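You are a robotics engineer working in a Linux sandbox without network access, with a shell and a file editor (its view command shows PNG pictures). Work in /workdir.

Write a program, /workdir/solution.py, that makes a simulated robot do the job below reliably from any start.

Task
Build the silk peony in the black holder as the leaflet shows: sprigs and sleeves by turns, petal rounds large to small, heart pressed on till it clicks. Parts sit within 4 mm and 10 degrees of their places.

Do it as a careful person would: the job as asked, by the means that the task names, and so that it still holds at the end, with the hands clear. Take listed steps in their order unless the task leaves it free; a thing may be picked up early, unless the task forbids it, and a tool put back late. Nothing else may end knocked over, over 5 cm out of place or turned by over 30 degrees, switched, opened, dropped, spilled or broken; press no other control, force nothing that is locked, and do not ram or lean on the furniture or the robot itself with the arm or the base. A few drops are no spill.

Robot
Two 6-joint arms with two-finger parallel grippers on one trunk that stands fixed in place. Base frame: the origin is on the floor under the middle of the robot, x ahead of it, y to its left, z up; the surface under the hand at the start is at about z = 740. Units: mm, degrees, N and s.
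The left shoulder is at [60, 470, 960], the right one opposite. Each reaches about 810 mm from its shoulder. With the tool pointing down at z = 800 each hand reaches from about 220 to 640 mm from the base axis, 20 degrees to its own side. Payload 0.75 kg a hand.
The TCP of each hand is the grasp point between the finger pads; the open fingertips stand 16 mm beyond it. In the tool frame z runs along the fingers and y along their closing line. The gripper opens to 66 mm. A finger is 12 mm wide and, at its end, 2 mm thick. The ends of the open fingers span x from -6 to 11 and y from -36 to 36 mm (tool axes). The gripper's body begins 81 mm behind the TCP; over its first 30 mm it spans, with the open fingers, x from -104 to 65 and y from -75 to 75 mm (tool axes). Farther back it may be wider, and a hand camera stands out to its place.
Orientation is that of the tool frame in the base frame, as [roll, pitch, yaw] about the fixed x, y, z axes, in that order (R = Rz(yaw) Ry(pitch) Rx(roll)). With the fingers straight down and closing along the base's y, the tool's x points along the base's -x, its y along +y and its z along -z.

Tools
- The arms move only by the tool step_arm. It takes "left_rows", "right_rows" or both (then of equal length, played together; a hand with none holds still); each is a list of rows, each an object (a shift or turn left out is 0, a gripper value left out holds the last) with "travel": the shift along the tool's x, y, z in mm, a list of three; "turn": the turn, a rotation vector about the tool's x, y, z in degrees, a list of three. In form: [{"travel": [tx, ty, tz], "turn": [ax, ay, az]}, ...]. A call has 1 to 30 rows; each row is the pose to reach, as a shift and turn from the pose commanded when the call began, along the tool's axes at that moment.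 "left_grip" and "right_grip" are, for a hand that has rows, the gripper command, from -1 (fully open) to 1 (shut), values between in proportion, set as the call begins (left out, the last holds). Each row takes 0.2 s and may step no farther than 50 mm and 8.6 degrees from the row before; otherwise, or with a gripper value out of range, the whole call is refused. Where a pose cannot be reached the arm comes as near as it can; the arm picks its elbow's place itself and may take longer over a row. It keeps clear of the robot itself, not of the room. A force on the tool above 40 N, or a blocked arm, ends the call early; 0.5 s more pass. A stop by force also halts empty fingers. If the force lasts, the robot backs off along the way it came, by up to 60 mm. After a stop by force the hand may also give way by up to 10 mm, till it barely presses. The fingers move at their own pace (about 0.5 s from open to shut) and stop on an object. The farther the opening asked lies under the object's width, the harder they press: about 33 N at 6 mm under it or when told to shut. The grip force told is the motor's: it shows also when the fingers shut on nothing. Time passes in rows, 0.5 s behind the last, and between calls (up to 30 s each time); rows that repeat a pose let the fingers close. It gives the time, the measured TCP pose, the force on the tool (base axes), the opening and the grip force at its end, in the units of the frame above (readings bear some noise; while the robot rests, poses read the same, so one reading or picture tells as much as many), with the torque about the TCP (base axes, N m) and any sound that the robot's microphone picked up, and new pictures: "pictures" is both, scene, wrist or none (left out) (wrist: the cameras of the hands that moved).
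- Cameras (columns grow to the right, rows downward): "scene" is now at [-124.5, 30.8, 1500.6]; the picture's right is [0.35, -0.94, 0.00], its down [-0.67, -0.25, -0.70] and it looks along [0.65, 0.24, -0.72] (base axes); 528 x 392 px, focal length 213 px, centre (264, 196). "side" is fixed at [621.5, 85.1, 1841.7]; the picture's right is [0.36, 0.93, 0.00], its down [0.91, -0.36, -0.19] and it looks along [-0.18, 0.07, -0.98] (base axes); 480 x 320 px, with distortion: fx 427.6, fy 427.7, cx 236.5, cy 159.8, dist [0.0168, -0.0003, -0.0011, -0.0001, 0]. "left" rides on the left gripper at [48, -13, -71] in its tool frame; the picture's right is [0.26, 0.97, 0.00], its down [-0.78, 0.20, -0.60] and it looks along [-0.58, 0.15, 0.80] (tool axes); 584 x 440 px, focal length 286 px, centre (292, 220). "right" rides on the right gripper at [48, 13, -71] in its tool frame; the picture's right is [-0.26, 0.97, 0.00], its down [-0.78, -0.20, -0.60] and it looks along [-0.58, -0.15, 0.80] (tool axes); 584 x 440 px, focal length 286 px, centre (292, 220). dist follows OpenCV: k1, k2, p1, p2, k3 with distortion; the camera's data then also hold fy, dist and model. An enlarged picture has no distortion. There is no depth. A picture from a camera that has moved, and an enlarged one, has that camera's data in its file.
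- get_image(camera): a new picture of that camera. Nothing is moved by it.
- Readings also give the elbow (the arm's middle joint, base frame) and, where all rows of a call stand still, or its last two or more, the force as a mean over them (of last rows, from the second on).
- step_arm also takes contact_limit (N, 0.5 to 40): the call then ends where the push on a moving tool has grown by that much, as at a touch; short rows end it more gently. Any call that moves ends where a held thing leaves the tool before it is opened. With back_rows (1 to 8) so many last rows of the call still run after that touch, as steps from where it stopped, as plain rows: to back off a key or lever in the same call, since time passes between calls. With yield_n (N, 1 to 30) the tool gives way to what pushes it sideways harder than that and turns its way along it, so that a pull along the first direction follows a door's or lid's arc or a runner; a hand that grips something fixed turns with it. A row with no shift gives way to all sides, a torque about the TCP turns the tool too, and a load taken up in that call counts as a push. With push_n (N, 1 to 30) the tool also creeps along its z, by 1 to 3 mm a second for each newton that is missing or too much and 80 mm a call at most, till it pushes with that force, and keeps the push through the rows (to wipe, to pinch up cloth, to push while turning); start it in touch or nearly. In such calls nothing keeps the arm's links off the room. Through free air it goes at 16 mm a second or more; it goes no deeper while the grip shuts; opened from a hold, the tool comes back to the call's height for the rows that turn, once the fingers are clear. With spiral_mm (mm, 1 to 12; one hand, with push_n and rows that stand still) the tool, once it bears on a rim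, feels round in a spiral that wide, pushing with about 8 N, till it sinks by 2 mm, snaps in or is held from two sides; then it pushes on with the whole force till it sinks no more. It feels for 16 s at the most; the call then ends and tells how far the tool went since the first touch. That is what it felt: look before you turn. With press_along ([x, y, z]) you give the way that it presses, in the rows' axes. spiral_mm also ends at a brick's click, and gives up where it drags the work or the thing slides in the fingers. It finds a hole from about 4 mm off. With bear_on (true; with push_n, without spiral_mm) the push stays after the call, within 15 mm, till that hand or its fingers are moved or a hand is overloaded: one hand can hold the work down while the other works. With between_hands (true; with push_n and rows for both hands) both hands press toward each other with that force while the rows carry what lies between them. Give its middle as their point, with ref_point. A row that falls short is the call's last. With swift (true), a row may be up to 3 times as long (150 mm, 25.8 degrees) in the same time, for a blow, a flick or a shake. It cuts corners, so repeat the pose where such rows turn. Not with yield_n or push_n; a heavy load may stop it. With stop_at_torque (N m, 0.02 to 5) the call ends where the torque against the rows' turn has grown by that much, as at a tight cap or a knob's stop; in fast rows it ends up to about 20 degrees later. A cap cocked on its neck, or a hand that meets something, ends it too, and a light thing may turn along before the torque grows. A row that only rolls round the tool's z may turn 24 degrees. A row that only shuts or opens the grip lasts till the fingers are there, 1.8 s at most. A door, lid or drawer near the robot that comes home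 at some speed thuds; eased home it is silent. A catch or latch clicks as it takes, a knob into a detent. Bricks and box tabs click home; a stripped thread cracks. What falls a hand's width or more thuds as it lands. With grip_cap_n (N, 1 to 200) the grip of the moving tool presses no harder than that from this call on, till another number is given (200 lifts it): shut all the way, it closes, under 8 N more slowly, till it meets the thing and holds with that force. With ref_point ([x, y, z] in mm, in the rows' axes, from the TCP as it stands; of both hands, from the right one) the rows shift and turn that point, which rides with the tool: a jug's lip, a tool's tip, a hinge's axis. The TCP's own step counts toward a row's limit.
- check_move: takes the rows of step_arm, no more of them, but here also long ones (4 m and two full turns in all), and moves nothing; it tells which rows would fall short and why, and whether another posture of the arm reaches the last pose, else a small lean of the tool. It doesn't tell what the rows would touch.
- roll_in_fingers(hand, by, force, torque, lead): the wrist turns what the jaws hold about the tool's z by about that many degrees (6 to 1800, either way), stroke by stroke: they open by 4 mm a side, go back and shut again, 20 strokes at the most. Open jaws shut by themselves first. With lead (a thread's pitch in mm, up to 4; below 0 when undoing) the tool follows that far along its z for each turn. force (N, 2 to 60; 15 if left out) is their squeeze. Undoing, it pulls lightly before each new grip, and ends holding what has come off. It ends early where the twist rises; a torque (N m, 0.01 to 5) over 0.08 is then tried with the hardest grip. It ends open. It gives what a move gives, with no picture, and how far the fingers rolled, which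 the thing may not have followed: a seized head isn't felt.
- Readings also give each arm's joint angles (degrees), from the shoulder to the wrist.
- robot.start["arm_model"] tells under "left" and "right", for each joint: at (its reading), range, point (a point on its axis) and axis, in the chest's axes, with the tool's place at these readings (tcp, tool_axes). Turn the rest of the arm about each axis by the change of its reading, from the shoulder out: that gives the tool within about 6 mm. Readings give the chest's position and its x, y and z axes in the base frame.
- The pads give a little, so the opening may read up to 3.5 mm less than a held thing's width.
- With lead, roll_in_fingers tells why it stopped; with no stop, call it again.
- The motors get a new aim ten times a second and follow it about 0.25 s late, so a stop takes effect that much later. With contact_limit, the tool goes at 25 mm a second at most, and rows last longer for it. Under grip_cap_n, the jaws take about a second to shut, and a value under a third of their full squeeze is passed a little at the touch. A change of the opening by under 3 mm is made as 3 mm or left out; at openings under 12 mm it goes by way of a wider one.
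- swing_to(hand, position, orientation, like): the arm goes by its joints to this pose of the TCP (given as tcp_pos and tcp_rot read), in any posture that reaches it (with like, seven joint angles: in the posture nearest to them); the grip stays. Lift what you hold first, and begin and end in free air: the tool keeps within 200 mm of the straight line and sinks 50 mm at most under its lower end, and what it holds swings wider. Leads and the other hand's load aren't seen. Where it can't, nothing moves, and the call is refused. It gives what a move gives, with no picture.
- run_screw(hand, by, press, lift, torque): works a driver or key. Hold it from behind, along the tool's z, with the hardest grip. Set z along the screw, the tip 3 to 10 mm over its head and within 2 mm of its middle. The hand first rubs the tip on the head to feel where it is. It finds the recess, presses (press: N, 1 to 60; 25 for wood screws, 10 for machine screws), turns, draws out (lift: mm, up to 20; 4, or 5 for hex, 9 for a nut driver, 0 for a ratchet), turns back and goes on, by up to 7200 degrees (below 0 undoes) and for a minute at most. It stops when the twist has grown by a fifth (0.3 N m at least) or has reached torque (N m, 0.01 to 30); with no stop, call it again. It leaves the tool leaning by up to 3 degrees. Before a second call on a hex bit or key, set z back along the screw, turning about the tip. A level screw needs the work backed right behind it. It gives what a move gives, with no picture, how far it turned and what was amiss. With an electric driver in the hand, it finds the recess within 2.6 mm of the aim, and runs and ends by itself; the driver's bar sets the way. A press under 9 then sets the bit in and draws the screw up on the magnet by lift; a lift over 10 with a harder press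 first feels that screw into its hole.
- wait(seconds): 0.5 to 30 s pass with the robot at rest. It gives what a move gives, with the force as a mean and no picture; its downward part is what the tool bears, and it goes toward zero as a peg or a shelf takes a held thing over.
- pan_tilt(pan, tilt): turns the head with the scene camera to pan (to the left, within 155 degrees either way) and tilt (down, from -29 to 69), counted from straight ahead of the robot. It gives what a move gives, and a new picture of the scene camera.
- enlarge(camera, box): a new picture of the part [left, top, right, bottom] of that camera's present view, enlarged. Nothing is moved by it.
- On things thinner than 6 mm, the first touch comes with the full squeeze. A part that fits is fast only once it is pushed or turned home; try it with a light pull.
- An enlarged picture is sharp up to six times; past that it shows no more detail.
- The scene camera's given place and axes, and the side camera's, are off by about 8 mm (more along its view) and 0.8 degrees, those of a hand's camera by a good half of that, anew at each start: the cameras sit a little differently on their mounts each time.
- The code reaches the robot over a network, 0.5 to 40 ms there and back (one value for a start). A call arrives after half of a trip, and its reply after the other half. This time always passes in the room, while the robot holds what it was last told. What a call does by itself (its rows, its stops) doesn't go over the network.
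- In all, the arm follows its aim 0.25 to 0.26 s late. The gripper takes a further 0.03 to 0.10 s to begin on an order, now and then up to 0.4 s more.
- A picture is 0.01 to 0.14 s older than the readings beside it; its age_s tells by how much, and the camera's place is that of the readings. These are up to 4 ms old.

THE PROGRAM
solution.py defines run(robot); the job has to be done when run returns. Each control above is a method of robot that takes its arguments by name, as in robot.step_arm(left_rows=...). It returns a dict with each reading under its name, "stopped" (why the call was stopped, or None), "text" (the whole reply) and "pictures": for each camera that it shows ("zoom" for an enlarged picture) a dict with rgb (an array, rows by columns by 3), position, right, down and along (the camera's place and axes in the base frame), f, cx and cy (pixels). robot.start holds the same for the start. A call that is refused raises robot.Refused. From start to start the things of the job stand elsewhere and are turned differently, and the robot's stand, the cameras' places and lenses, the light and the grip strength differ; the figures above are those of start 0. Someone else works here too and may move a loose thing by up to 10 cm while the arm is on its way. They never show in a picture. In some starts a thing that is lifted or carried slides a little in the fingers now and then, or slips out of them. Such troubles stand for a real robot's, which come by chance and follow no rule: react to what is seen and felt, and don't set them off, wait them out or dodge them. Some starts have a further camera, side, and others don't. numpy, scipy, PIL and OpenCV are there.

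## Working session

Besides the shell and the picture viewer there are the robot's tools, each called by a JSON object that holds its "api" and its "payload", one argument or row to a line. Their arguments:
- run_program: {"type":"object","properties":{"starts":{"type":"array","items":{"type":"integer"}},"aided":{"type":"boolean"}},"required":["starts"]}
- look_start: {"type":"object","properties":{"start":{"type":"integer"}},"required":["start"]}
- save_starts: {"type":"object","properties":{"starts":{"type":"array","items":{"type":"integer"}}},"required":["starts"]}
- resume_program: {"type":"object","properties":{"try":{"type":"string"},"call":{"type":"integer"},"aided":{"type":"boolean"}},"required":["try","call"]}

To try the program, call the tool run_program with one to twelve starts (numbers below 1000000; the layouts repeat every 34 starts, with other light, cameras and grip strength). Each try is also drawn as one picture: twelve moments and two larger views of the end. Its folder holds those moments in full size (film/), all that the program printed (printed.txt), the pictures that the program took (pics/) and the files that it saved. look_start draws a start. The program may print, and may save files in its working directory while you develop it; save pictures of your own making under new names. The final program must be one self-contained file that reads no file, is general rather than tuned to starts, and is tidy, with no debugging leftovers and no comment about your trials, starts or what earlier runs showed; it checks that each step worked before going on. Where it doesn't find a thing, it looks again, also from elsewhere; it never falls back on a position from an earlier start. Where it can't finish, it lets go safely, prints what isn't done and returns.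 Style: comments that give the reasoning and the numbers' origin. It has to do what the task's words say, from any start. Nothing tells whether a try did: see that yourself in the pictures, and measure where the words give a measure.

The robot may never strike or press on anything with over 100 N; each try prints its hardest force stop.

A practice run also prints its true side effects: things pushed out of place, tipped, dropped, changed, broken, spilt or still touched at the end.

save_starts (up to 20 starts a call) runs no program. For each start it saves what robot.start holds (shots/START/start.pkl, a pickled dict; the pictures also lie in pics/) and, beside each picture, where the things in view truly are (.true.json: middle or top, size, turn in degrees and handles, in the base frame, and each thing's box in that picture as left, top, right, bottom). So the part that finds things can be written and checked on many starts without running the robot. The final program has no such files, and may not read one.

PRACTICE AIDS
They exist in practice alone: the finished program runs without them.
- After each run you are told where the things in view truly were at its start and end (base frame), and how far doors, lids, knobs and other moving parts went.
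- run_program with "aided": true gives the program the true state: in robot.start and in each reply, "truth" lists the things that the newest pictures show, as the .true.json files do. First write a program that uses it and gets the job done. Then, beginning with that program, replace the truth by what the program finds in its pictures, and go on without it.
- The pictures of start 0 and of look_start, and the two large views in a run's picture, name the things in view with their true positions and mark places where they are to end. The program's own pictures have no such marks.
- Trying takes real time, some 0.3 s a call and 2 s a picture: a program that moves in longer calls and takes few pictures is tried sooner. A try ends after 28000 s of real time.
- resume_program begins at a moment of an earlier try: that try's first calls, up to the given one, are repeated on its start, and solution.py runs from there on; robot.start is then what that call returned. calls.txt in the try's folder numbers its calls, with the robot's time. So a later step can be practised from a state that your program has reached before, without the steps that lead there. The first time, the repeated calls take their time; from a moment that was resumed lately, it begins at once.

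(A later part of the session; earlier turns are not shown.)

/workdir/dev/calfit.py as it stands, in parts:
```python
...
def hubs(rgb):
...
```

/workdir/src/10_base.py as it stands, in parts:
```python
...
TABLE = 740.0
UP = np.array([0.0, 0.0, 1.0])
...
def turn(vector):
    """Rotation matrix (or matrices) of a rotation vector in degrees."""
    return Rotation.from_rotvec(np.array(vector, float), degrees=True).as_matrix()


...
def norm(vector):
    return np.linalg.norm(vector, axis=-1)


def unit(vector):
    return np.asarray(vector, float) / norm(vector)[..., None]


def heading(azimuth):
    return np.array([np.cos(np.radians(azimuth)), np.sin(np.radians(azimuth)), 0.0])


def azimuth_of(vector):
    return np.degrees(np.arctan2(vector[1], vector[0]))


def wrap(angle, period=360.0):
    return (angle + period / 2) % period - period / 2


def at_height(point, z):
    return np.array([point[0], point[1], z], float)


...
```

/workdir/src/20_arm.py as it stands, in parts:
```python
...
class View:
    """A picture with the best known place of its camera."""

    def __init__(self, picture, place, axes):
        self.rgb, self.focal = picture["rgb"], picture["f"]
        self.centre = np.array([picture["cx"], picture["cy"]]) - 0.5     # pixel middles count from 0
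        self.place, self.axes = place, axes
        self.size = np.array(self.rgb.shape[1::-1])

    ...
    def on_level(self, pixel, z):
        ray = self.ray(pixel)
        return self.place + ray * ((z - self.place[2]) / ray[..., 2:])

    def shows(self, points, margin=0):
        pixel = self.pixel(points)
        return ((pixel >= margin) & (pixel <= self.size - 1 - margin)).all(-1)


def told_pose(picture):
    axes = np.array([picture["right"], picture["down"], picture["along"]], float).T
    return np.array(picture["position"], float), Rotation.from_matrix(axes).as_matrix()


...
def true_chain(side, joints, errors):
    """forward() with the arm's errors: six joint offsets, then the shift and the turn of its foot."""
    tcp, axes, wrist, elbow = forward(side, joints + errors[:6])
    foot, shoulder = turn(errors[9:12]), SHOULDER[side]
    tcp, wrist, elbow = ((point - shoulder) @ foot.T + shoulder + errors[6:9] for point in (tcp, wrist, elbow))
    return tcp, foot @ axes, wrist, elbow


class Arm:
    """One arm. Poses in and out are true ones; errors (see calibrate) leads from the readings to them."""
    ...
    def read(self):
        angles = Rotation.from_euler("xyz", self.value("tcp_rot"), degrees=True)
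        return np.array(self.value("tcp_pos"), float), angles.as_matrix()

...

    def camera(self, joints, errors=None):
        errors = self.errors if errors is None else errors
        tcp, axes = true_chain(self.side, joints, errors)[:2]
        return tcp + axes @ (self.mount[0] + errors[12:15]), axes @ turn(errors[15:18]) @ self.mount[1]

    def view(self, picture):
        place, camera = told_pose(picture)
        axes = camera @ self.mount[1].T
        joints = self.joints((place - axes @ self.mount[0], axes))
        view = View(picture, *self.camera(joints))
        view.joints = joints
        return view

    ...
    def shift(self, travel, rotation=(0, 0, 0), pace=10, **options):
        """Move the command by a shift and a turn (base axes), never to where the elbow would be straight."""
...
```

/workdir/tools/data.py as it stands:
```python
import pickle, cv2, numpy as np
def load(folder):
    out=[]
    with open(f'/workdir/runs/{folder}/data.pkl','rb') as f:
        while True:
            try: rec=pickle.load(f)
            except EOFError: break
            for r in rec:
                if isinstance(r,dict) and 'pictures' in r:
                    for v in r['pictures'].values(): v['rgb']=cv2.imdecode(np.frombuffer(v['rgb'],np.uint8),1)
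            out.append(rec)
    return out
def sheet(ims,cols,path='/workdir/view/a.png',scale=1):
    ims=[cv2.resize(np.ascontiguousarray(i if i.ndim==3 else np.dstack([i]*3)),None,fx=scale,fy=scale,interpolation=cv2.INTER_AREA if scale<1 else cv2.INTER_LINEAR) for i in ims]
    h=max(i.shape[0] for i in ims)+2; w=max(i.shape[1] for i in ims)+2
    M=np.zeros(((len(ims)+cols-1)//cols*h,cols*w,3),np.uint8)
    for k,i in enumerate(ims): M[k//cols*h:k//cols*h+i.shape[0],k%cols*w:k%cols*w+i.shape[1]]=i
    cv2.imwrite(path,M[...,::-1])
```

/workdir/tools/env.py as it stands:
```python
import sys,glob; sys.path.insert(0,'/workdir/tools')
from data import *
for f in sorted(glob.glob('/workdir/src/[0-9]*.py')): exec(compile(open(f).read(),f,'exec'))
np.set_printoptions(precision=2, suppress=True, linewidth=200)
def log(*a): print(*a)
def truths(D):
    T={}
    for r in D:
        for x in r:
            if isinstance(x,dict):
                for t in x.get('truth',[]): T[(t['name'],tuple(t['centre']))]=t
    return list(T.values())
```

View /workdir/view/a.png

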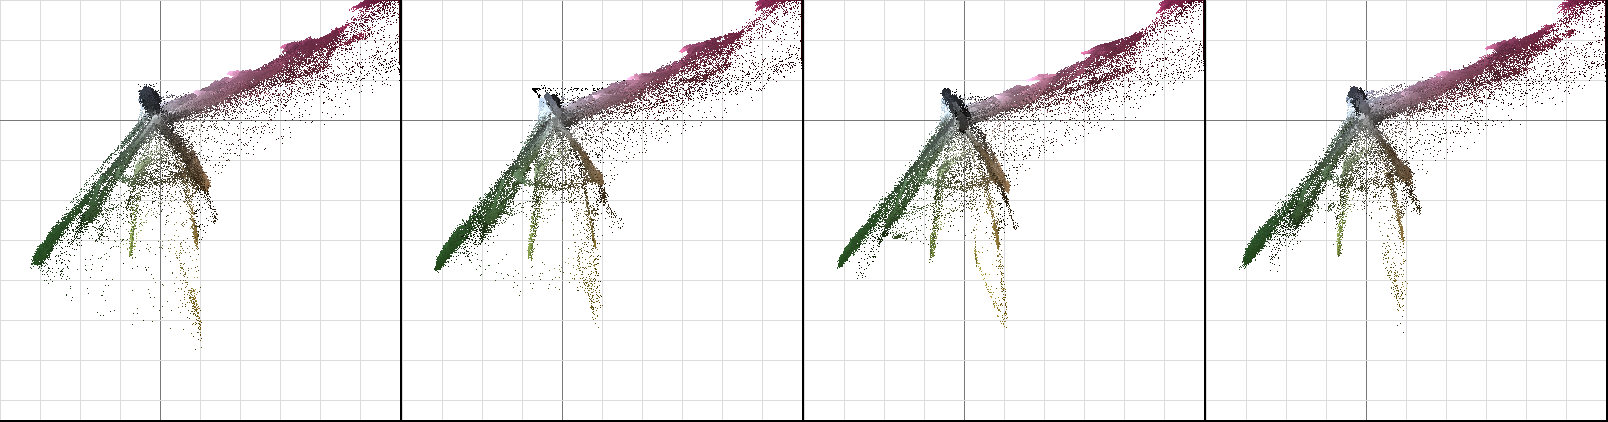

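View /workdir/view/b.png

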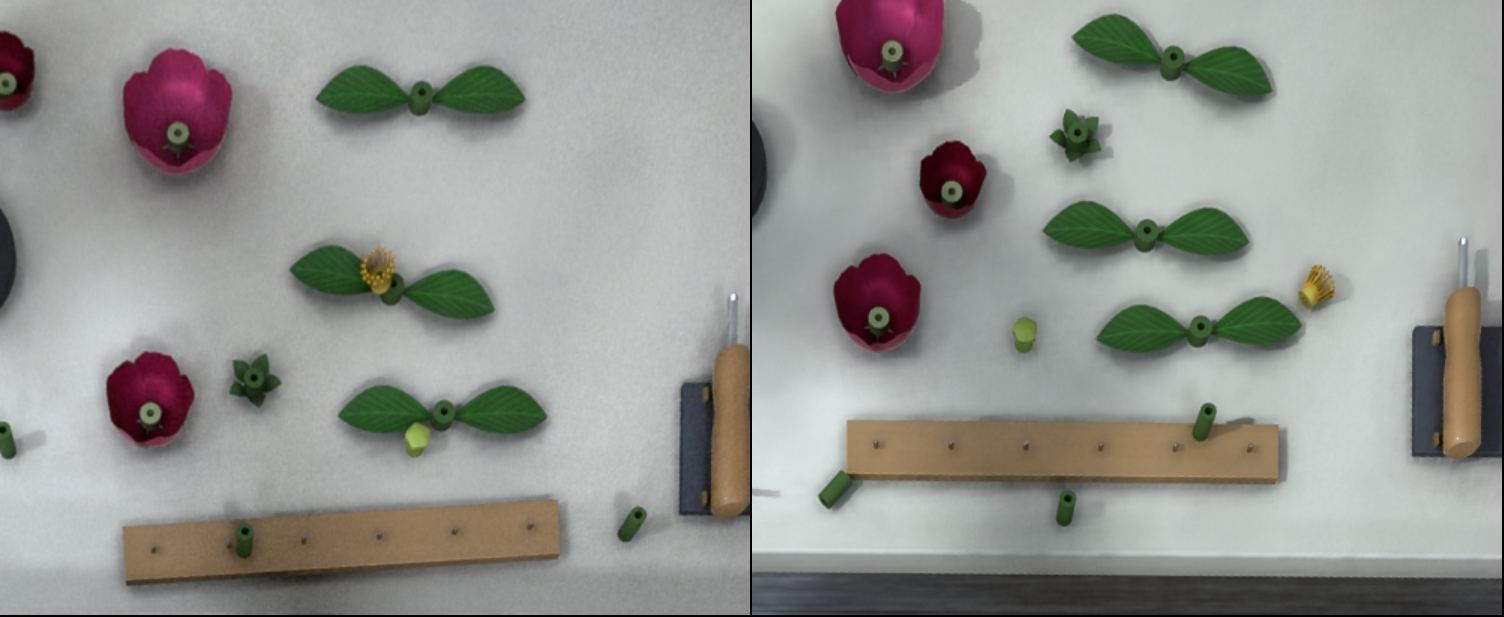

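```bash
cd /workdir; cat > src/30_survey.py <<'E'
# ------------------------------------------------------------------ the kit
# Sizes in mm, measured on the parts. Every part but the heart has a 5 mm hole through its hub.

ROUNDS = {122: 13, 112: 23, 98: 28, 84: 29, 70: 27, 56: 23, 42: 19}      # width: height of the cup
HUB_HEIGHT = {"round": 7, "sprig": 12, "sleeve": 22, "calyx": 12, "stamen": 6, "heart": 16, "holder": 40}
HUB_RADIUS = {"round": 6.5, "sprig": 6.5, "sleeve": 5.5, "calyx": 6.5, "stamen": 6.5, "heart": 8, "holder": 11}
STEM_LENGTH, STEM_REST, TIP = 236, TABLE + 17, TABLE + 246


class Part:
    """A thing on the table. top is the upper middle of its hub, yaw the direction of its length."""

    def __init__(self, kind, top, yaw=0.0, width=0):
        self.kind, self.top, self.yaw, self.width = kind, np.array(top, float), yaw, width
        self.axis = UP

    def __str__(self):
        return f"{self.width} mm petal round" if self.width else self.kind

    def middle(self):
        return self.top - self.axis * HUB_HEIGHT.get(self.kind, 0) / 2

    def discs(self):
        """What it takes up, as upright cylinders: middle, radius and height of the top."""
        top = self.top
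        if self.kind == "round":
            return [(top, self.width / 2, top[2] - 7 + ROUNDS[self.width])]
        if self.kind == "sprig":
            return [(top, 6.5, top[2])] + [(top + way * along * heading(self.yaw), radius, top[2] - 2) for way in (-1, 1)
                                          for along, radius in ((11, 3), (17, 6), (26, 12), (38, 16), (50, 13), (62, 7))]
        if self.kind == "stem":
            return [(top + along * heading(self.yaw), 6, top[2] + 6) for along in range(-114, 115, 6)]
        if self.kind == "holder":
            return [(top, 30, top[2]), (top, 50, TABLE + 14)]
        radius, height = {"sleeve": (5.5, 0), "calyx": (16, 0), "stamen": (11, 9), "heart": (8, 0)}[self.kind]
        if self.axis[2] < 0.5:
            return [(top - self.axis * along, radius, top[2] + radius) for along in range(-height, HUB_HEIGHT[self.kind], 4)]
        return [(top, radius, top[2] + height)]


# ------------------------------------------------------------------- colours

class Colours:
    """Logarithmic brightness and colour ratios against the table's own colour, which takes out the light's cast."""

    # Hue (the angle of blue/green over red/green) from, to, and least strength of each material.
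    KINDS = {"green": (-155, -116, 0.25), "lime": (-116, -92, 0.17), "gold": (-92, -65, 0.42),
             "wood": (-65, -35, 0.2), "pink": (-5, 55, 0.07)}

    def __init__(self, rgb, white, blur=1.0):
        level = np.log((cv2.GaussianBlur(rgb.astype(np.float32), (0, 0), blur) + 6) / (white + 6)).astype(np.float32)
        self.light = level[..., 1]
        self.red, self.blue = level[..., 0] - level[..., 1], level[..., 2] - level[..., 1]
        self.hue, self.strength = np.degrees(np.arctan2(self.blue, self.red)), np.hypot(self.red, self.blue)

    def __getitem__(self, kind):
        low, high, strength = self.KINDS[kind]
        return (self.hue > low) & (self.hue < high) & (self.strength > strength)


def disc(radius, inner=-1.0):
    """A disc or ring with soft edges; radii in pixels."""
    span = np.arange(-np.ceil(radius), np.ceil(radius) + 1)
    distance = np.hypot(span[:, None], span)
    return (np.clip(radius + 0.5 - distance, 0, 1) * np.clip(distance + 0.5 - inner, 0, 1)).astype(np.float32)


def mean_over(image, kernel):
    return cv2.filter2D(image.astype(np.float32), -1, kernel / kernel.sum(), borderType=cv2.BORDER_REPLICATE)


def grown(mask, radius):
    return cv2.distanceTransform((~mask).astype(np.uint8), cv2.DIST_L2, 5) <= radius


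def peaks(score, least, apart):
    """Row and column of the local maxima above least, best first."""
    found = []
    cells = np.argwhere((score > least) & (score == ndimage.maximum_filter(score, 3)))
    for cell in sorted(cells, key=lambda c: -score[tuple(c)]):
        if all(norm(cell - other) > apart for other in found):
            found.append(cell)
    return found


def blobs(mask, least):
    """The cells of each connected patch of at least so many, largest first."""
    labels = ndimage.label(mask, np.ones((3, 3)))[0]
    found = [np.column_stack(cells) for cells in ndimage.value_indices(labels, ignore_value=0).values()]
    return sorted((cells for cells in found if len(cells) >= least), key=len, reverse=True)


class Chart:
    """A level plane as a grid, rows along x and columns along y, on which pictures are seen from straight above."""

    def __init__(self, low, high, z, step=1.0):
        self.low, self.step = at_height(low, z), step
        x, y = np.meshgrid(np.arange(low[0], high[0], step), np.arange(low[1], high[1], step), indexing="ij")
        self.points, self.shape = np.stack([x, y, np.full(x.shape, z)], -1), x.shape

    def point(self, cell):
        return self.low + self.step * np.r_[cell, 0]

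    def cell(self, points):
        return (np.asarray(points)[..., :2] - self.low[:2]) / self.step

    def index(self, points):
        return tuple(np.moveaxis(np.clip(np.rint(self.cell(points)), 0, np.array(self.shape) - 1).astype(int), -1, 0))

    def draw(self, views):
        """The pictures, which share one eye, blended; and where there is any."""
        total, weights = np.zeros(self.shape + (3,), np.float32), np.zeros(self.shape, np.float32)
        for view in views:
            pixel = view.pixel(self.points).astype(np.float32)
            weight = np.clip(np.minimum(pixel, view.size - 1 - pixel).min(-1), 0, 30) * view.clear(pixel)
            total += cv2.remap(view.rgb.astype(np.float32), pixel, None, cv2.INTER_LINEAR) * weight[..., None]
            weights += weight
        return total / np.maximum(weights, 1e-6)[..., None], weights > 0

    def outline(self, points, eye=None):
        """Mask of the convex outline of points in space, as it appears from eye, or from straight above."""
        if eye is not None:
            points = eye + (points - eye) * (self.low[2] - eye[2]) / np.minimum(points[:, 2:] - eye[2], -10)
        corners = cv2.convexHull(np.rint(self.cell(points)[:, ::-1] * 16).astype(np.int32))
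        return cv2.fillConvexPoly(np.zeros(self.shape, np.uint8), corners, 1, shift=4) > 0


def circle(middle, radius, count=24):
    angles = np.arange(count) * 2 * np.pi / count
    return middle + radius * np.column_stack([np.cos(angles), np.sin(angles), np.zeros(count)])


def cylinder(middle, radius, low, high):
    return np.r_[circle(at_height(middle, low), radius), circle(at_height(middle, high), radius)]


# -------------------------------------------------------------------- survey

class Survey:
    """The parts that the pictures of one eye show, found by colour and shape on a 1 mm chart of the table."""

    def __init__(self, views, white, flower=None):
        self.chart = chart = Chart((190, -480), (890, 680), TABLE + 7)
        self.eye = views[0].place
        rgb, self.seen = chart.draw(views)
        self.colours = colours = Colours(rgb, white)
        if flower is not None:
            self.seen &= ~chart.outline(flower, self.eye)
        # The leaflets show flowers too. They, and the wall, are bright and bluer than the table.
        paper = self.seen & (colours.blue - colours.red > 0.075) & (colours.strength < 0.25) & (colours.light > -0.45)
        self.paper = np.zeros(chart.shape, bool)
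        for cells in blobs(~grown(~paper, 1), 5000):
            self.paper[tuple(cells.T)] = True
        self.paper = ndimage.binary_fill_holes(~grown(~grown(self.paper, 25), 22))
        self.open = self.seen & ~self.paper
        self.green = colours["green"] & self.open
        self.parts = []
        for find in (self.find_rounds, self.find_holder, self.find_sprigs, self.find_stem, self.find_small):
            self.parts += find()

    def point(self, cell, z):
        """The point at height z that appears in this cell."""
        way = self.chart.point(cell) - self.eye
        return self.eye + way * (z - self.eye[2]) / way[2]

    def find_rounds(self):
        """Pale green hubs in pink. The width is taken across the line of sight, where the cup's height does not add."""
        colours, chart, rounds = self.colours, self.chart, []
        around = mean_over(colours["pink"], disc(18, 12))
        score = mean_over(colours["lime"] | colours["green"], disc(6.5)) * (around > 0.6) * self.open
        for cell in peaks(score, 0.3, 25):
            top = self.point(cell, TABLE + 7)
            pink = np.median(colours.red[chart.index(circle(top, 16))])
            away = azimuth_of(top - self.eye)
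            cup = ndimage.label(~grown(~grown(colours.red > min(0.5 * pink, 0.45), 2), 2))[0]
            cells = np.argwhere(cup == np.bincount(cup[chart.index(circle(top, 16))], minlength=2)[1:].argmax() + 1) - cell
            along, across = cells @ heading(away)[:2], cells @ heading(away + 90)[:2]
            across = across[abs(along - 10) < 16]
            if len(across):
                width = 2 * min(-across.min(), across.max()) if abs(across.min() + across.max()) > 20 else np.ptp(across)
                rounds.append(Part("round", top, width=min(ROUNDS, key=lambda w: abs(w - width))))
                rounds[-1].dbg = (round(width), round(float(pink), 2))
        return rounds

    def find_holder(self):
        """The brass ring in black."""
        colours = self.colours
        black = (colours.light < -0.8) & (colours.strength < 0.25)
        score = mean_over(colours["gold"], disc(11.5, 6)) * (mean_over(black, disc(28, 16)) > 0.7) * self.open
        return [Part("holder", self.point(cell, TABLE + 40)) for cell in peaks(score, 0.25, 50)[:1]]

    def find_sprigs(self):
        """Two leaves, about 60 by 30 mm each, that stand out from what is round them."""
        shape = np.zeros((161, 161), np.uint8)
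        for column in (42, 118):
            cv2.ellipse(shape, (column, 80), (29, 13), 0, 0, 360, 1, -1)
        kernel = shape / shape.sum()
        band = grown(shape > 0, 11) & ~grown(shape > 0, 5)
        kernel = (kernel - 0.7 * band / band.sum()).astype(np.float32)
        yaws = np.arange(0, 180, 4.0)
        scores = np.array([cv2.filter2D(self.green.astype(np.float32), -1, ndimage.rotate(kernel, yaw - 90, reshape=False, order=1))
                           for yaw in yaws])
        sprigs = []
        for cell in peaks(scores.max(0), 0.62, 24):
            sprig = Part("sprig", self.point(cell, TABLE + 7) + 5 * UP, yaws[scores[:, cell[0], cell[1]].argmax()])
            for middle, radius, top in sprig.discs():
                self.green &= ~self.chart.outline(cylinder(middle, radius + 4, TABLE, top), self.eye)
            sprigs.append(sprig)
        return sprigs

    def find_stem(self):
        """The one long green thing; yaw points to its thick foot."""
        thin = self.open & (self.colours.red < -0.1) & (self.colours.blue < -0.1) & grown(self.green, 12)
        for cells in blobs(grown(thin, 4), 1500):
            way = np.linalg.svd(cells - cells.mean(0), full_matrices=False)[2][0]
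            along = cells @ way
            if np.ptp(along) > 170 and (cells @ [way[1], -way[0]]).std() < 7:
                if along.mean() < (along.min() + along.max()) / 2:
                    way, along = -way, -along
                end = self.point(cells.mean(0) + way * (along.max() - 4 - along.mean()), STEM_REST)
                stem = Part("stem", end - np.r_[way, 0] * STEM_LENGTH / 2, azimuth_of(way))
                for middle, radius, top in stem.discs():
                    self.green &= ~self.chart.outline(cylinder(middle, radius + 3, top - 12, top), self.eye)
                return [stem]
        return []

    def find_small(self):
        colours, found = self.colours, []
        free = self.open & ~grown(colours["pink"] & (colours.strength > 0.15), 3)
        for part in self.parts:
            if part.kind in ("round", "holder"):
                free &= ~self.chart.outline(cylinder(part.top, 16, TABLE, part.top[2]), self.eye)
        for kind, mask in (("stamen", colours["gold"] & (colours.strength > 0.6)), ("heart", colours["lime"] & (colours.strength > 0.5))):
            for cell in peaks(mean_over(mask & free, disc(9)), 0.35, 30)[:1]:
                found.append(Part(kind, at_height(self.point(cell, TABLE + 10), TABLE + HUB_HEIGHT[kind])))
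                self.green &= ~self.chart.outline(circle(self.chart.point(cell), 10))
        for cells in blobs(~grown(~(self.green & free), 1), 70):
            kind = "calyx" if np.linalg.svd(cells - cells.mean(0), compute_uv=False)[1] / np.sqrt(len(cells)) > 4.6 else "sleeve"
            height = HUB_HEIGHT[kind]
            found.append(Part(kind, at_height(self.point(cells.mean(0), TABLE + height / 2), TABLE + height)))
            found[-1].dbg = (len(cells), np.linalg.svd(cells - cells.mean(0), compute_uv=False) / np.sqrt(len(cells)))
        return found


E
python3 - <<'E'
s=open('/workdir/src/20_arm.py').read()
s=s.replace('''    def __init__(self, picture, place, axes):
        self.rgb,''','''    def __init__(self, picture, place, axes, covered=None):
        self.covered = covered              # mask of the robot's own fingers
        self.rgb,''')
s=s.replace('''    def shows(self, points''','''    def clear(self, pixel):
        return 1 if self.covered is None else 1 - cv2.remap(self.covered.astype(np.uint8), pixel, None, cv2.INTER_NEAREST)

    def shows(self, points''')
open('/workdir/src/20_arm.py','w').write(s)
E
cat > /tmp/a.py <<'E'
exec(open('/workdir/tools/env.py').read())
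import time
NM={'stem holder':'holder','flower stem':'stem','leaf sprig':'sprig','stem sleeve':'sleeve','calyx':'calyx','petal round':'round','stamen ring':'stamen','flower heart':'heart'}
ims=[]
for run in ['024_start0','023_start1','022_start5','024_start9','024_start21','022_start30','024_start39']:
    D=load(run); V=[View(r[1]['pictures']['zoom'],*told_pose(r[1]['pictures']['zoom'])) for r in D if r[0]=='tile']
    white=np.median(Chart((340,-250),(640,450),TABLE,5).draw(V)[0].reshape(-1,3),0)
    t0=time.time(); S=Survey(V,white); T=truths(D); out=[]
    for p in S.parts:
        c=[t for t in T if NM.get(t['name'])==p.kind]; t=min(c,key=lambda t:norm(t['centre'][:2]-p.top[:2])) if c else None
        e=np.round(p.top[:2]-t['centre'][:2]).astype(int) if t else None
        out.append(f"{p.kind[:4]}{p.width or ''}{'!' if p.width and p.width!=t['size'][0] else ''}{e}{getattr(p,'dbg','') if 1 else ''}"+(f"{wrap(p.yaw-t['yaw'],180):.0f}" if p.kind=='sprig' else f"{p.yaw:.0f}" if p.kind=='stem' else ''))
    print(run,f'{time.time()-t0:.1f}s',len(S.parts),' '.join(out))
    I=np.clip(S.chart.draw(V)[0]/white*160,0,255).astype(np.uint8); I[S.paper,0]=255; I[S.green]=0,255,0
    ims.append(I[::-1,::-1])
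sheet(ims,4,scale=.34)
E
python3 /tmp/a.py
```

```text
024_start0 3.2s 18 roun56[16 -1](56, 1.44) roun42[19 -2](42, 1.13) roun122![16 -2](118, 0.21) roun98[16 -4](101, 0.41) roun84[18 -2](87, 0.67) roun122[17 -5](125, 0.06) roun70[17 -2](70, 1.13) hold[18 -2] spri[17 -3]-2 spri[21 -4]-2 spri[19 -1]1 spri[-56  45]-3 stem[17 -1]95 stamNone hearNone slee[16 -3](172, array([6.15, 2.28])) slee[16 -1](151, array([6.02, 2.06])) slee[22  0](91, array([4.6 , 1.71]))
023_start1 3.1s 18 roun122[-14  -9](123, 0.06) roun112[-7 -5](113, 0.21) roun98[-8 -6](103, 0.41) roun84[-9 -5](86, 0.67) roun70[-9 -2](70, 1.06) roun56[-6 -2](56, 1.44) roun42[-6 -3](40, 1.14) hold[-7 -3] spri[-5 -1]1 spri[-7 -2]0 spri[-5  0]2 spri[  7 -77]13 stem[-4 -2]87 stamNone hearNone slee[-4 -2](192, array([6.8 , 2.28])) slee[-4 -2](179, array([6.75, 2.17])) slee[-4 -2](168, array([6.32, 2.16]))
022_start5 2.9s 19 roun42[ -2 -10](42, 1.13) roun56[ -3 -10](58, 1.46) roun112[-4 -6](115, 0.21) roun122[-3 -7](121, 0.06) roun84[-2 -7](87, 0.66) roun98[-5 -5](100, 0.4) roun70[  0 -11](73, 1.15) hold[ 0 -8] spri[  0 -12]2 spri[  1 -12]2 spri[  3 -14]-2 spri[-14 -92]-14 spri[ 13 -92]18 stem[-4 -4]89 stamNone hearNone slee[ -3 -15](181, array([5.97, 2.44])) slee[ -3 -10](158, array([5.35, 2.42])) slee[-3 -9](143, array([5.61, 2.09]))
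024_start9 2.9s 18 roun56[8 7](56, 1.45) roun112[11  7](116, 0.21) roun122[14  8](121, 0.05) roun42[8 8](42, 1.32) roun98[14 10](102, 0.4) roun84[13  9](87, 0.67) roun70[8 7](70, 1.09) hold[11  6] spri[7 8]0 spri[7 9]-2 spri[8 7]0 stem[10  9]83 stam[ 4 10] hear[7 8] caly[11  6](543, array([7.06, 6.91])) slee[5 6](222, array([6.38, 2.84])) slee[8 9](165, array([5.85, 2.29])) slee[14  6](137, array([5.58, 2.07]))
024_start21 2.7s 18 roun122![-14   6](121, 0.21) roun122[-15   8](122, 0.06) roun56[-10   1](58, 1.45) roun98[-16   8](104, 0.41) roun84[-12   8](86, 0.67) roun70[-7  3](72, 1.09) roun42[-9  3](41, 1.07) hold[-10   5] spri[-5  2]0 spri[-5  1]3 spri[-6  1]2 stem[-12   8]86 stam[-12   4] hearNone caly[-1 -5](545, array([7.28, 6.88])) slee[-5 -4](201, array([7.17, 2.27])) slee[-10   3](167, array([6.36, 2.15])) slee[-16   1](152, array([5.39, 2.33]))
022_start30 3.0s 18 roun56[13  0](55, 1.42) roun112[14  1](116, 0.21) roun42[16  1](43, 1.08) roun122[14  1](123, 0.06) roun98[14  1](100, 0.41) roun70[16  0](72, 1.08) roun84[16  2](86, 0.67) hold[15  1] spri[16 -2]0 spri[15  0]2 spri[18  0]1 stem[14  2]100 stamNone hearNone caly[20  1](540, array([7.11, 6.75])) slee[14 -1](172, array([6.11, 2.28])) slee[15  0](158, array([6.18, 2.08])) slee[15  0](157, array([5.44, 2.33]))
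024_start39 3.0s 19 roun112[4 4](113, 0.23) roun56[3 7](57, 1.41) roun98[6 5](99, 0.42) roun84[2 4](86, 0.68) roun42[3 7](41, 1.34) roun122[0 2](119, 0.07) roun70[1 7](72, 1.13) hold[5 6] spri[2 9]-2 spri[5 8]-2 spri[5 8]-2 spri[-11 -69]-14 spri[ 16 -69]14 stem[7 7]89 stam[ 2 11] hearNone slee[5 7](169, array([5.83, 2.34])) slee[6 7](148, array([5.29, 2.29])) slee[6 6](146, array([5.68, 2.09]))
```

View /workdir/view/a.png

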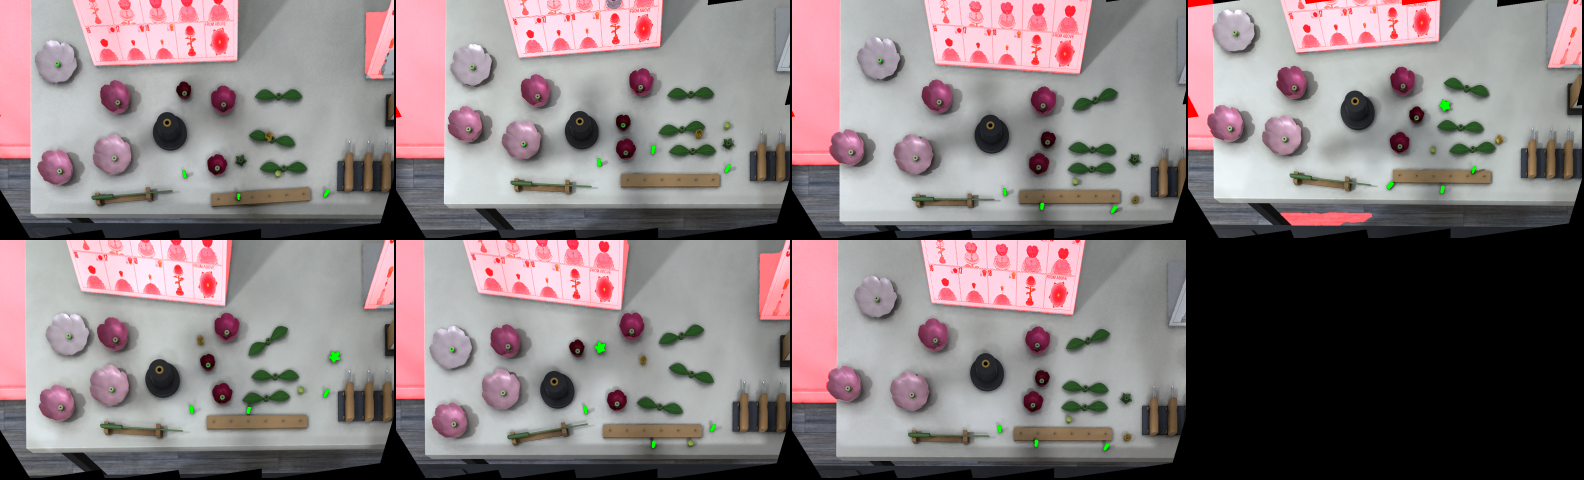

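```bash
cd /workdir; python3 - <<'E'
s=open('/workdir/src/30_survey.py').read()
s=s.replace('''ROUNDS = {122: 13, 112: 23, 98: 28, 84: 29, 70: 27, 56: 23, 42: 19}      # width: height of the cup
''','''CUP_HEIGHT = {122: 13, 112: 23, 98: 28, 84: 29, 70: 27, 56: 23, 42: 19}                 # by the round's width
CUP_RED = {122: 0.06, 112: 0.21, 98: 0.41, 84: 0.67, 70: 1.1, 56: 1.44, 42: 1.2}        # Colours.red near its hub
''').replace("ROUNDS[self.width]","CUP_HEIGHT[self.width]")
s=s.replace('''                rounds.append(Part("round", top, width=min(ROUNDS, key=lambda w: abs(w - width))))
                rounds[-1].dbg = (round(width), round(float(pink), 2))
''','''                width = min(CUP_RED, key=lambda w: abs(w + 2 - width) / 10 + abs(np.log((abs(pink) + 0.1) / (CUP_RED[w] + 0.1))) / 0.2)
                rounds.append(Part("round", top, width=width))
''')
a=s.index('        scores = np.array([cv2.filter2D(self.green'); b=s.index('    def find_stem')
s=s[:a]+'''        kernels = [ndimage.rotate(kernel, yaw - 90, reshape=False, order=1) for yaw in yaws]
        scores = np.array([cv2.filter2D(self.green.astype(np.float32), -1, turned) for turned in kernels])
        sprigs = []
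        for row, column in peaks(scores.max(0), 0.62, 24):
            best = scores[:, row, column].argmax()
            if (np.pad(self.green, 80)[row:row + 161, column:column + 161] * kernels[best]).sum() > 0.6:    # leaves not yet taken
                sprigs.append(Part("sprig", self.point((row, column), TABLE + 7) + 5 * UP, yaws[best]))
                for middle, radius, top in sprigs[-1].discs():
                    self.green &= ~self.chart.outline(cylinder(middle, radius + 4, TABLE, top), self.eye)
        return sprigs

'''+s[b:]
s=s.replace('''(("stamen", colours["gold"] & (colours.strength > 0.6)), ("heart", colours["lime"] & (colours.strength > 0.5))):
            for cell in peaks(mean_over(mask & free, disc(9)), 0.35, 30)[:1]:
''','''(("stamen", colours["gold"]), ("heart", colours["lime"] & (colours.strength > 0.4))):
            score = mean_over(mask & free, disc(9))
            print(kind,[round(float(score[tuple(c)]),2) for c in peaks(score,.1,30)],end=' ')
            for cell in peaks(score, 0.35, 30)[:1]:
''')
s=s.replace("            found[-1].dbg = (len(cells), np.linalg.svd(cells - cells.mean(0), compute_uv=False) / np.sqrt(len(cells)))\n","")
open('/workdir/src/30_survey.py','w').write(s)
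E
cp /tmp/a.py tools/tsurvey.py; python3 /tmp/a.py | cut -c1-420
```

```text
stamen [0.98] heart [0.91, 0.23, 0.14] 024_start0 3.2s 18 roun56[16 -1] roun42[19 -2] roun112[16 -2] roun98[16 -4] roun84[18 -2] roun122[17 -5] roun70[17 -2] hold[18 -2] spri[17 -3]-2 spri[21 -4]-2 spri[19 -1]1 stem[17 -1]95 stamNone hearNone caly[19 -2] slee[16 -3] slee[16 -1] slee[22  0]
stamen [0.98] heart [0.86, 0.13] 023_start1 2.7s 18 roun122[-14  -9] roun112[-7 -5] roun98[-8 -6] roun84[-9 -5] roun70[-9 -2] roun56[-6 -2] roun42[-6 -3] hold[-7 -3] spri[-5 -1]1 spri[-7 -2]0 spri[-5  0]2 stem[-4 -2]87 stamNone hearNone caly[-3 -3] slee[-4 -2] slee[-4 -2] slee[-4 -2]
stamen [0.87] heart [0.88] 022_start5 2.6s 18 roun42[ -2 -10] roun56[ -3 -10] roun112[-4 -6] roun122[-3 -7] roun84[-2 -7] roun98[-5 -5] roun70[  0 -11] hold[ 0 -8] spri[  0 -12]2 spri[  1 -12]2 spri[  3 -14]-2 stem[-4 -4]89 stamNone hearNone caly[  2 -18] slee[ -3 -15] slee[ -3 -10] slee[-3 -9]
stamen [0.96] heart [0.82, 0.2] 024_start9 2.8s 18 roun56[8 7] roun112[11  7] roun122[14  8] roun42[8 8] roun98[14 10] roun84[13  9] roun70[8 7] hold[11  6] spri[7 8]0 spri[7 9]-2 spri[8 7]0 stem[10  9]83 stam[4 9] hear[7 7] caly[11  6] slee[5 6] slee[8 9] slee[14  6]
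stamen [0.89] heart [0.87, 0.1] 024_start21 2.6s 18 roun112[-14   6] roun122[-15   8] roun56[-10   1] roun98[-16   8] roun84[-12   8] roun70[-7  3] roun42[-9  3] hold[-10   5] spri[-5  2]0 spri[-5  1]3 spri[-6  1]2 stem[-12   8]86 stam[-11   4] hearNone caly[-1 -5] slee[-5 -4] slee[-10   3] slee[-16   1]
stamen [0.93] heart [0.89, 0.1] 022_start30 2.4s 18 roun56[13  0] roun112[14  1] roun42[16  1] roun122[14  1] roun98[14  1] roun70[16  0] roun84[16  2] hold[15  1] spri[16 -2]0 spri[15  0]2 spri[18  0]1 stem[14  2]100 stamNone hearNone caly[20  1] slee[14 -1] slee[15  0] slee[15  0]
stamen [0.85] heart [0.84] 024_start39 2.9s 18 roun112[4 4] roun56[3 7] roun98[6 5] roun84[2 4] roun42[3 7] roun122[0 2] roun70[1 7] hold[5 6] spri[2 9]-2 spri[5 8]-2 spri[5 8]-2 stem[7 7]89 stam[ 2 10] hearNone caly[5 7] slee[5 7] slee[6 7] slee[6 6]
```

```bash
cd /workdir; sed -i '/print(kind,\[round/d' src/30_survey.py; cat > /tmp/a.py <<'E'
exec(open('/workdir/tools/env.py').read())
ims=[]
for run in ['024_start0','023_start1','024_start9','024_start21']:
    D=load(run)
    for side in ('left','right'):
        P=np.array([r[1]['pictures'][side]['rgb'][...,1] for r in D if r[0]==side]).astype(float)
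        M=np.sort(P,0)[-3]
        ims.append(np.clip(M*1.5,0,255).astype(np.uint8)[110:330,110:480])
sheet(ims,4,scale=1.1)
E
python3 /tmp/a.py
```

```text
(no output)
```

View /workdir/view/a.png

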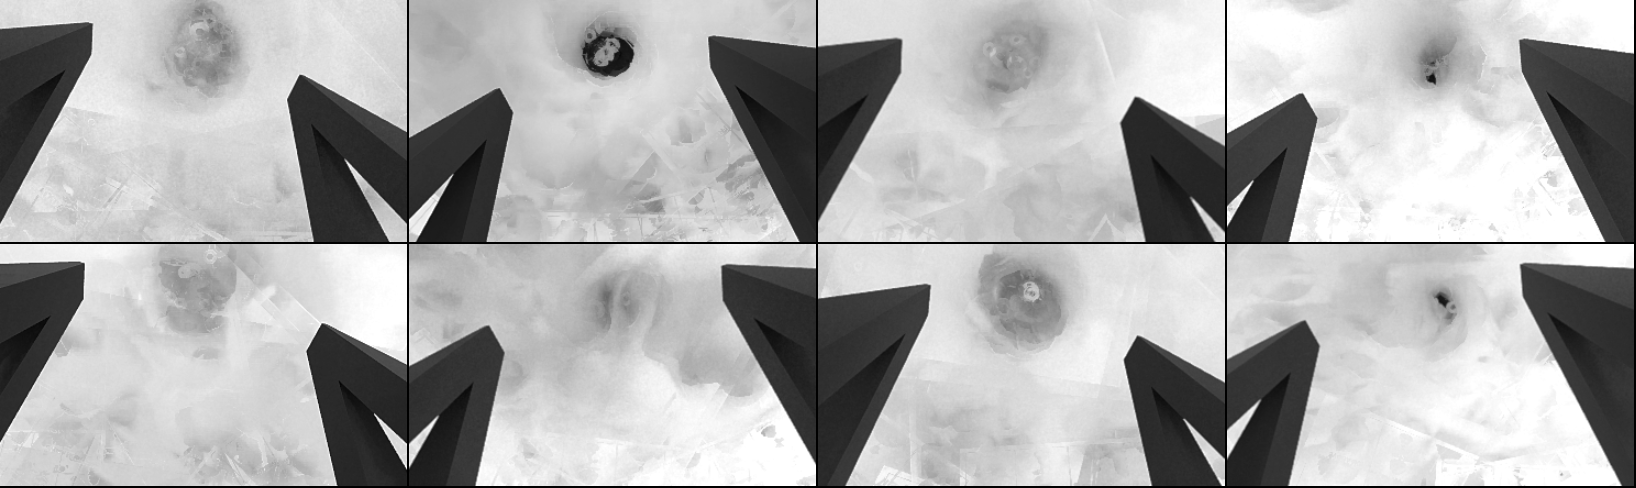

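```bash
cd /workdir; cat > src/40_calibrate.py <<'E'
# -------------------------------------------------------------- finding hubs

def find_hole(view, white, part, window, top=None):
    """Pixel of the hole in the part's hub, sought within window mm of top: a dark spot in a ring of its colour."""
    top = part.top if top is None else top
    if not view.shows(top) or unit(top - view.place)[2] > -0.6:
        return None
    step = 0.25 if window < 15 else 0.5
    chart = Chart(top - window - 18, top + window + 18, top[2], step)
    rgb, seen = chart.draw([view])
    colours = Colours(rgb, white, 0.3 / step)
    hole, rim = (6, 10.5) if part.kind == "holder" else (2.5, 5.2)
    ring = disc(rim / step, (hole + 0.5) / step)
    dark = mean_over(colours.light, disc((hole - 0.2) / step))
    score = mean_over(colours.light, ring) - dark
    red, blue = mean_over(colours.red, ring), mean_over(colours.blue, ring)
    if part.kind == "round":
        cup = mean_over(colours.red, disc(17 / step, 12 / step))
        fits = (blue < -0.08) & (red < cup - 0.04) & (abs(np.log((abs(cup) + 0.2) / (CUP_RED[part.width] + 0.2))) < 0.3)
    elif part.kind in ("holder", "stamen"):
        fits = (blue < -0.3) & (red > 0)
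    else:
        fits = (blue < -0.2) & (red < -0.15)
    # An edge or a shadow is dark on one side only; a hole is darker than every side of its ring.
    smooth, reach = cv2.GaussianBlur(colours.light, (0, 0), 0.7 / step), (hole + rim) / 2 / step
    least = np.min([ndimage.shift(smooth, way[:2], order=0, mode="nearest") for way in circle(0, reach, 8)], 0) - dark
    fits &= (least > 0.08) & ~grown(~seen, rim / step) & (norm(chart.points - top) < window)
    if not fits.any():
        return None
    cell = np.array(np.unravel_index(np.where(fits, score + least, 0).argmax(), chart.shape))
    span = int(1.5 / step)
    near = score[cell[0] - span:cell[0] + span + 1, cell[1] - span:cell[1] + span + 1]
    return view.pixel(chart.point(cell - span + ndimage.center_of_mass(np.maximum(near - 0.9 * near.max(), 0))))


# --------------------------------------------------------------- calibration

FINGER_CORNERS = np.array([[5.5, -33.0, 16.0], [5.5, 33.0, 16.0]])     # the open pads' corners nearest the camera


def find_fingers(arm, views):
    """The fingers are what is dark in all pictures. Gives their mask and the pixels of their tips' corners."""
    bright = np.sort([view.rgb[..., 1] for view in views], 0)[-2].astype(np.float32)
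    limit = 0.25 * np.median(bright[:100]) + 0.75 * np.percentile(bright, 12)
    labels = ndimage.label(bright < 1.3 * limit)[0]
    nominal = View(arm.robot.start["pictures"][arm.side], *arm.mount)
    covered, corners = np.zeros(bright.shape, bool), []
    for corner in FINGER_CORNERS:
        cells = np.argwhere(np.isin(labels, labels[-60:, :120] if corner[1] < 0 else labels[-60:, -120:]) & (labels > 0))
        covered[tuple(cells.T)] = True
        way = unit(nominal.pixel(corner + [1, -np.sign(corner[1]), 1]) - nominal.pixel(corner))
        cells = cells[norm(cells[:, ::-1] - nominal.pixel(corner)) < 70]
        rough = cells[(cells[:, ::-1] @ way).argmax(), ::-1]
        # Eight times enlarged, the outline at half brightness gives the corner to a fraction of a pixel.
        patch = cv2.resize(cv2.getRectSubPix(bright, (13, 13), rough.astype(float).tolist()), None, fx=8, fy=8, interpolation=cv2.INTER_CUBIC)
        inside = (np.argwhere(patch < np.percentile(patch, (8, 70)).mean())[:, ::-1] - 51.5) / 8
        corners.append(rough + inside[inside @ way > (inside @ way).max() - 0.3].mean(0) + 0.6 * way)
    return grown(covered, 3), np.array(corners)


def adjust(arms, scene, parts, sightings, start):
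    """Bundle adjustment of both arms' errors, the scene camera's and the hubs' places to all sightings of the hubs."""
    # How far off each may be: joint offsets, foot, hand camera (as the robot's description gives them), scene camera.
    spread = np.r_[np.tile(np.repeat([3, 3, 5, 0.7, 6, 0.6], 3), 2), np.repeat([8, 0.8], 3),
                   np.ravel([[30, 30, 0.1 if part.kind in ("round", "holder") else 6] for part in parts])]
    guess = np.r_[np.zeros(42), np.ravel([part.top for part in parts])]

    def misses(values):
        tops, out = values[42:].reshape(-1, 3), [(values - guess) / spread]
        for number, arm in enumerate(arms + [None]):
            which, pixels, focal, joints = (np.array(column) for column in zip(*sightings[number]))
            if arm:
                errors = values[18 * number:18 * number + 18]
                place, axes = arm.camera(joints, errors)
                hand = View(arm.robot.start["pictures"][arm.side], *arm.camera_on_hand(errors))
                out.append((hand.pixel(FINGER_CORNERS) - arm.corners).ravel() * arm.cw)
            else:
                place, axes = scene[0] + values[36:39], (turn(values[39:42]) @ scene[1])[None]
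            local = ((tops[which] - place)[:, None] @ axes)[:, 0]
            out.append((focal[:, None] * local[:, :2] / local[:, 2:] - pixels).ravel() * 2)
        return np.concatenate(out)

    return least_squares(misses, guess if start is None else start, loss="soft_l1", x_scale=spread), misses


E
python3 - <<'E'
s=open('/workdir/src/20_arm.py').read()
a=s.index('    def camera(self, joints'); b=s.index('    def view(self')
s=s[:a]+'''    def camera_on_hand(self, errors):
        return self.mount[0] + errors[12:15], turn(errors[15:18]) @ self.mount[1]

    def camera(self, joints, errors=None):
        errors = self.errors if errors is None else errors
        (tcp, axes), (place, turned) = true_chain(self.side, joints, errors)[:2], self.camera_on_hand(errors)
        return tcp + axes @ place, axes @ turned

'''+s[b:]
open('/workdir/src/20_arm.py','w').write(s)
E
cat > tools/tcal.py <<'E'
exec(open('/workdir/tools/env.py').read())
import time
class Rb: pass
for run in sys.argv[2:]:
    D=load(run); rb=Rb(); rb.start=D[0][1]; T=truths(D)
    V=[View(r[1]['pictures']['zoom'],*told_pose(r[1]['pictures']['zoom'])) for r in D if r[0]=='tile']
    white=np.median(Chart((340,-250),(640,450),TABLE,5).draw(V)[0].reshape(-1,3),0)
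    S=Survey(V,white); parts=[p for p in S.parts if p.kind in('round','holder','sprig','calyx','sleeve')]
    arms=[Arm(rb,'left'),Arm(rb,'right')]; W=[]
    for arm in arms:
        arm.views=[]; arm.cw=float(sys.argv[1])
        for r in D:
            if r[0]==arm.side: arm.reply=r[2]; arm.views.append(arm.view(r[1]['pictures'][arm.side]))
        arm.covered,arm.corners=find_fingers(arm,arm.views)
        for v in arm.views: v.covered=arm.covered
        arm.white=np.median(np.concatenate([(lambda a:a[0][a[1]])(Chart((340,-250),(640,450),TABLE,8).draw([v])) for v in arm.views]),0)
    t0=time.time(); x=None; scene=(V[0].place,V[0].axes); tops=[p.top for p in parts]
    for window in (60,9):
        sight=[[],[],[]]
        for k,(views,wh) in enumerate([(arms[0].views,arms[0].white),(arms[1].views,arms[1].white),(V,white)]):
            for v in views:
                for i,p in enumerate(parts):
                    if window>20 and p.kind not in('round','holder') or norm(v.place-p.top)>450 and k<2: continue
                    px=find_hole(v,wh,p,window if k<2 else 9,tops[i])
                    if px is not None: sight[k].append((i,px-v.centre,v.focal,getattr(v,'joints',0)))
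        f,m=adjust(arms,scene,parts,sight,x); x=f.x
        for k,arm in enumerate(arms):
            arm.errors=x[18*k:18*k+18]
            for v in arm.views: v.place,v.axes=arm.camera(v.joints)
        sc=scene[0]+x[36:39],turn(x[39:42])@scene[1]
        if window>20:
            for i,p in enumerate(parts):
                px=V[0].pixel(p.top); p.px=px
        for v in V: v.place,v.axes=sc
        if window>20:
            for i,p in enumerate(parts): p.top=V[0].on_level(p.px,p.top[2]); x[42+3*i:45+3*i]=p.top
        tops=x[42:].reshape(-1,3)
    r=m(x)[len(x):]; o=0; print(run,f'{time.time()-t0:.0f}s',end=' ')
    for k in range(3):
        if k<2: c=r[o:o+4]/arms[k].cw; o+=4
        e=norm(r[o:o+2*len(sight[k])].reshape(-1,2))/2; o+=2*len(sight[k])
        print(f'[n{len(e)} med {np.median(e):.2f} p90 {np.percentile(e,90):.2f} max {e.max():.1f}]',c if k<2 else '',end=' ')
    print(); print('  L',x[:18]); print('  R',x[18:36])
    E=np.array([min((tp[:2]-t['centre'][:2] for t in T),key=norm) for tp in tops]); print('  off',np.median(E,0),'scatter',np.percentile(norm(E-np.median(E,0)),80).round(1),'z',[(p.kind[:3],round(float(tp[2]),1)) for p,tp in zip(parts,tops) if p.kind not in('round','holder')])
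E
python3 tools/tcal.py 0.01 024_start0 023_start1 024_start9 024_start21 024_start39
```

```text
024_start0 9s [n37 med 0.17 p90 0.37 max 0.5] [ 2.76  8.59 -0.54  7.45] [n55 med 0.18 p90 0.36 max 0.4] [ 5.1   6.09 -0.8   9.44] [n28 med 0.09 p90 0.18 max 0.2]  
  L [-1.4  -0.42 -0.41  4.01  0.36 -1.35  3.24  3.06 -1.97 -0.29  0.48  0.07  0.38  1.75 -3.99 -0.   -0.58  0.03]
  R [ 0.31  0.27 -0.3  -0.53 -2.3   0.26 -1.56 -0.83 -2.42  0.25  0.01  0.02  1.47  1.81 -2.03  0.07  0.04 -0.  ]
  off [5.18 0.16] scatter 1.1 z [('spr', 748.5), ('spr', 748.8), ('spr', 750.7), ('cal', 751.7), ('sle', 761.9), ('sle', 761.5), ('sle', 769.4)]
023_start1 11s [n38 med 0.25 p90 0.62 max 0.8] [-1.45  8.23 -4.79  5.42] [n71 med 0.25 p90 0.58 max 1.4] [5.7  4.87 2.93 7.19] [n31 med 0.09 p90 0.16 max 0.4]  
  L [ 0.72 -0.33 -0.42 -2.75  2.21 -2.88  1.92 -2.5  -1.77  0.17  0.47 -0.04 -2.15  0.76  8.47  0.25  0.48  0.08]
  R [ 0.83  0.54  0.11 -3.19  0.64  2.19  0.    4.65 -0.05 -0.11 -0.5   0.04 -0.23  4.53  3.58  0.06  0.09  0.04]
  off [-2.59  0.87] scatter 0.6 z [('spr', 749.1), ('spr', 748.0), ('spr', 748.7), ('cal', 751.9), ('sle', 762.0), ('sle', 761.9), ('sle', 761.7)]
024_start9 10s [n31 med 0.32 p90 0.71 max 1.2] [ 0.54  7.83 -3.39  4.8 ] [n60 med 0.20 p90 0.41 max 0.5] [ 7.28  7.69  0.22 11.5 ] [n28 med 0.12 p90 0.19 max 0.3]  
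  L [ 1.41  0.1  -0.84 -1.02 -5.37 -2.37 -4.65  0.65 -0.86  0.11  0.38 -0.07 -6.58  1.46  7.09  0.25  0.35  0.07]
  R [-2.16 -0.35  0.34  2.68  1.81  4.47  3.52 -1.5  -1.28  0.15  0.22 -0.1  -4.42 -0.57  5.6  -0.21 -0.15  0.1 ]
  off [  7.12 -10.58] scatter 8.5 z [('spr', 748.6), ('spr', 748.5), ('spr', 748.9), ('cal', 751.7), ('sle', 762.0), ('sle', 761.7), ('sle', 769.6)]
024_start21 11s [n41 med 0.18 p90 0.32 max 0.4] [-2.96  6.81 -5.09  5.24] [n53 med 0.23 p90 0.52 max 1.2] [5.78 4.44 2.8  7.52] [n33 med 0.07 p90 0.12 max 0.5]  
  L [-0.1  -0.42 -0.45  1.61  0.15 -2.36 -5.43  0.82 -2.    0.03  0.42  0.01  1.27 -4.75 -0.64  0.19  0.34  0.1 ]
  R [-0.7  -0.8   0.42  1.32  2.38  2.26  0.8  -1.24 -0.43 -0.16  0.49 -0.04 -3.68  2.7  -0.44 -0.18 -0.25  0.05]
  off [-5.66 -3.03] scatter 2.9 z [('spr', 749.0), ('spr', 748.7), ('spr', 748.4), ('cal', 751.9), ('sle', 762.7), ('sle', 761.8), ('sle', 761.9)]
024_start39 11s [n40 med 0.17 p90 0.27 max 0.6] [ 0.44 11.5  -3.97  7.33] [n79 med 0.48 p90 1.63 max 16.8] [ 1.95  6.02 -1.06  8.78] [n29 med 0.11 p90 0.18 max 0.2]  
  L [ 0.19  0.14 -0.05  1.32 -1.13  0.57 -0.36  2.23 -0.15 -0.07 -0.11 -0.01 -2.23 -5.29  0.12 -0.13  0.15  0.02]
  R [-1.11 -0.21 -0.19  1.55  3.77  0.92  4.11 -1.9  -1.22 -0.03  0.26 -0.06  0.87 -1.24  2.58 -0.08 -0.65  0.05]
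  off [-2.67 -3.8 ] scatter 4.3 z [('spr', 750.6), ('spr', 748.4), ('spr', 748.5), ('cal', 751.8), ('sle', 761.8), ('sle', 761.5), ('sle', 761.7)]
```

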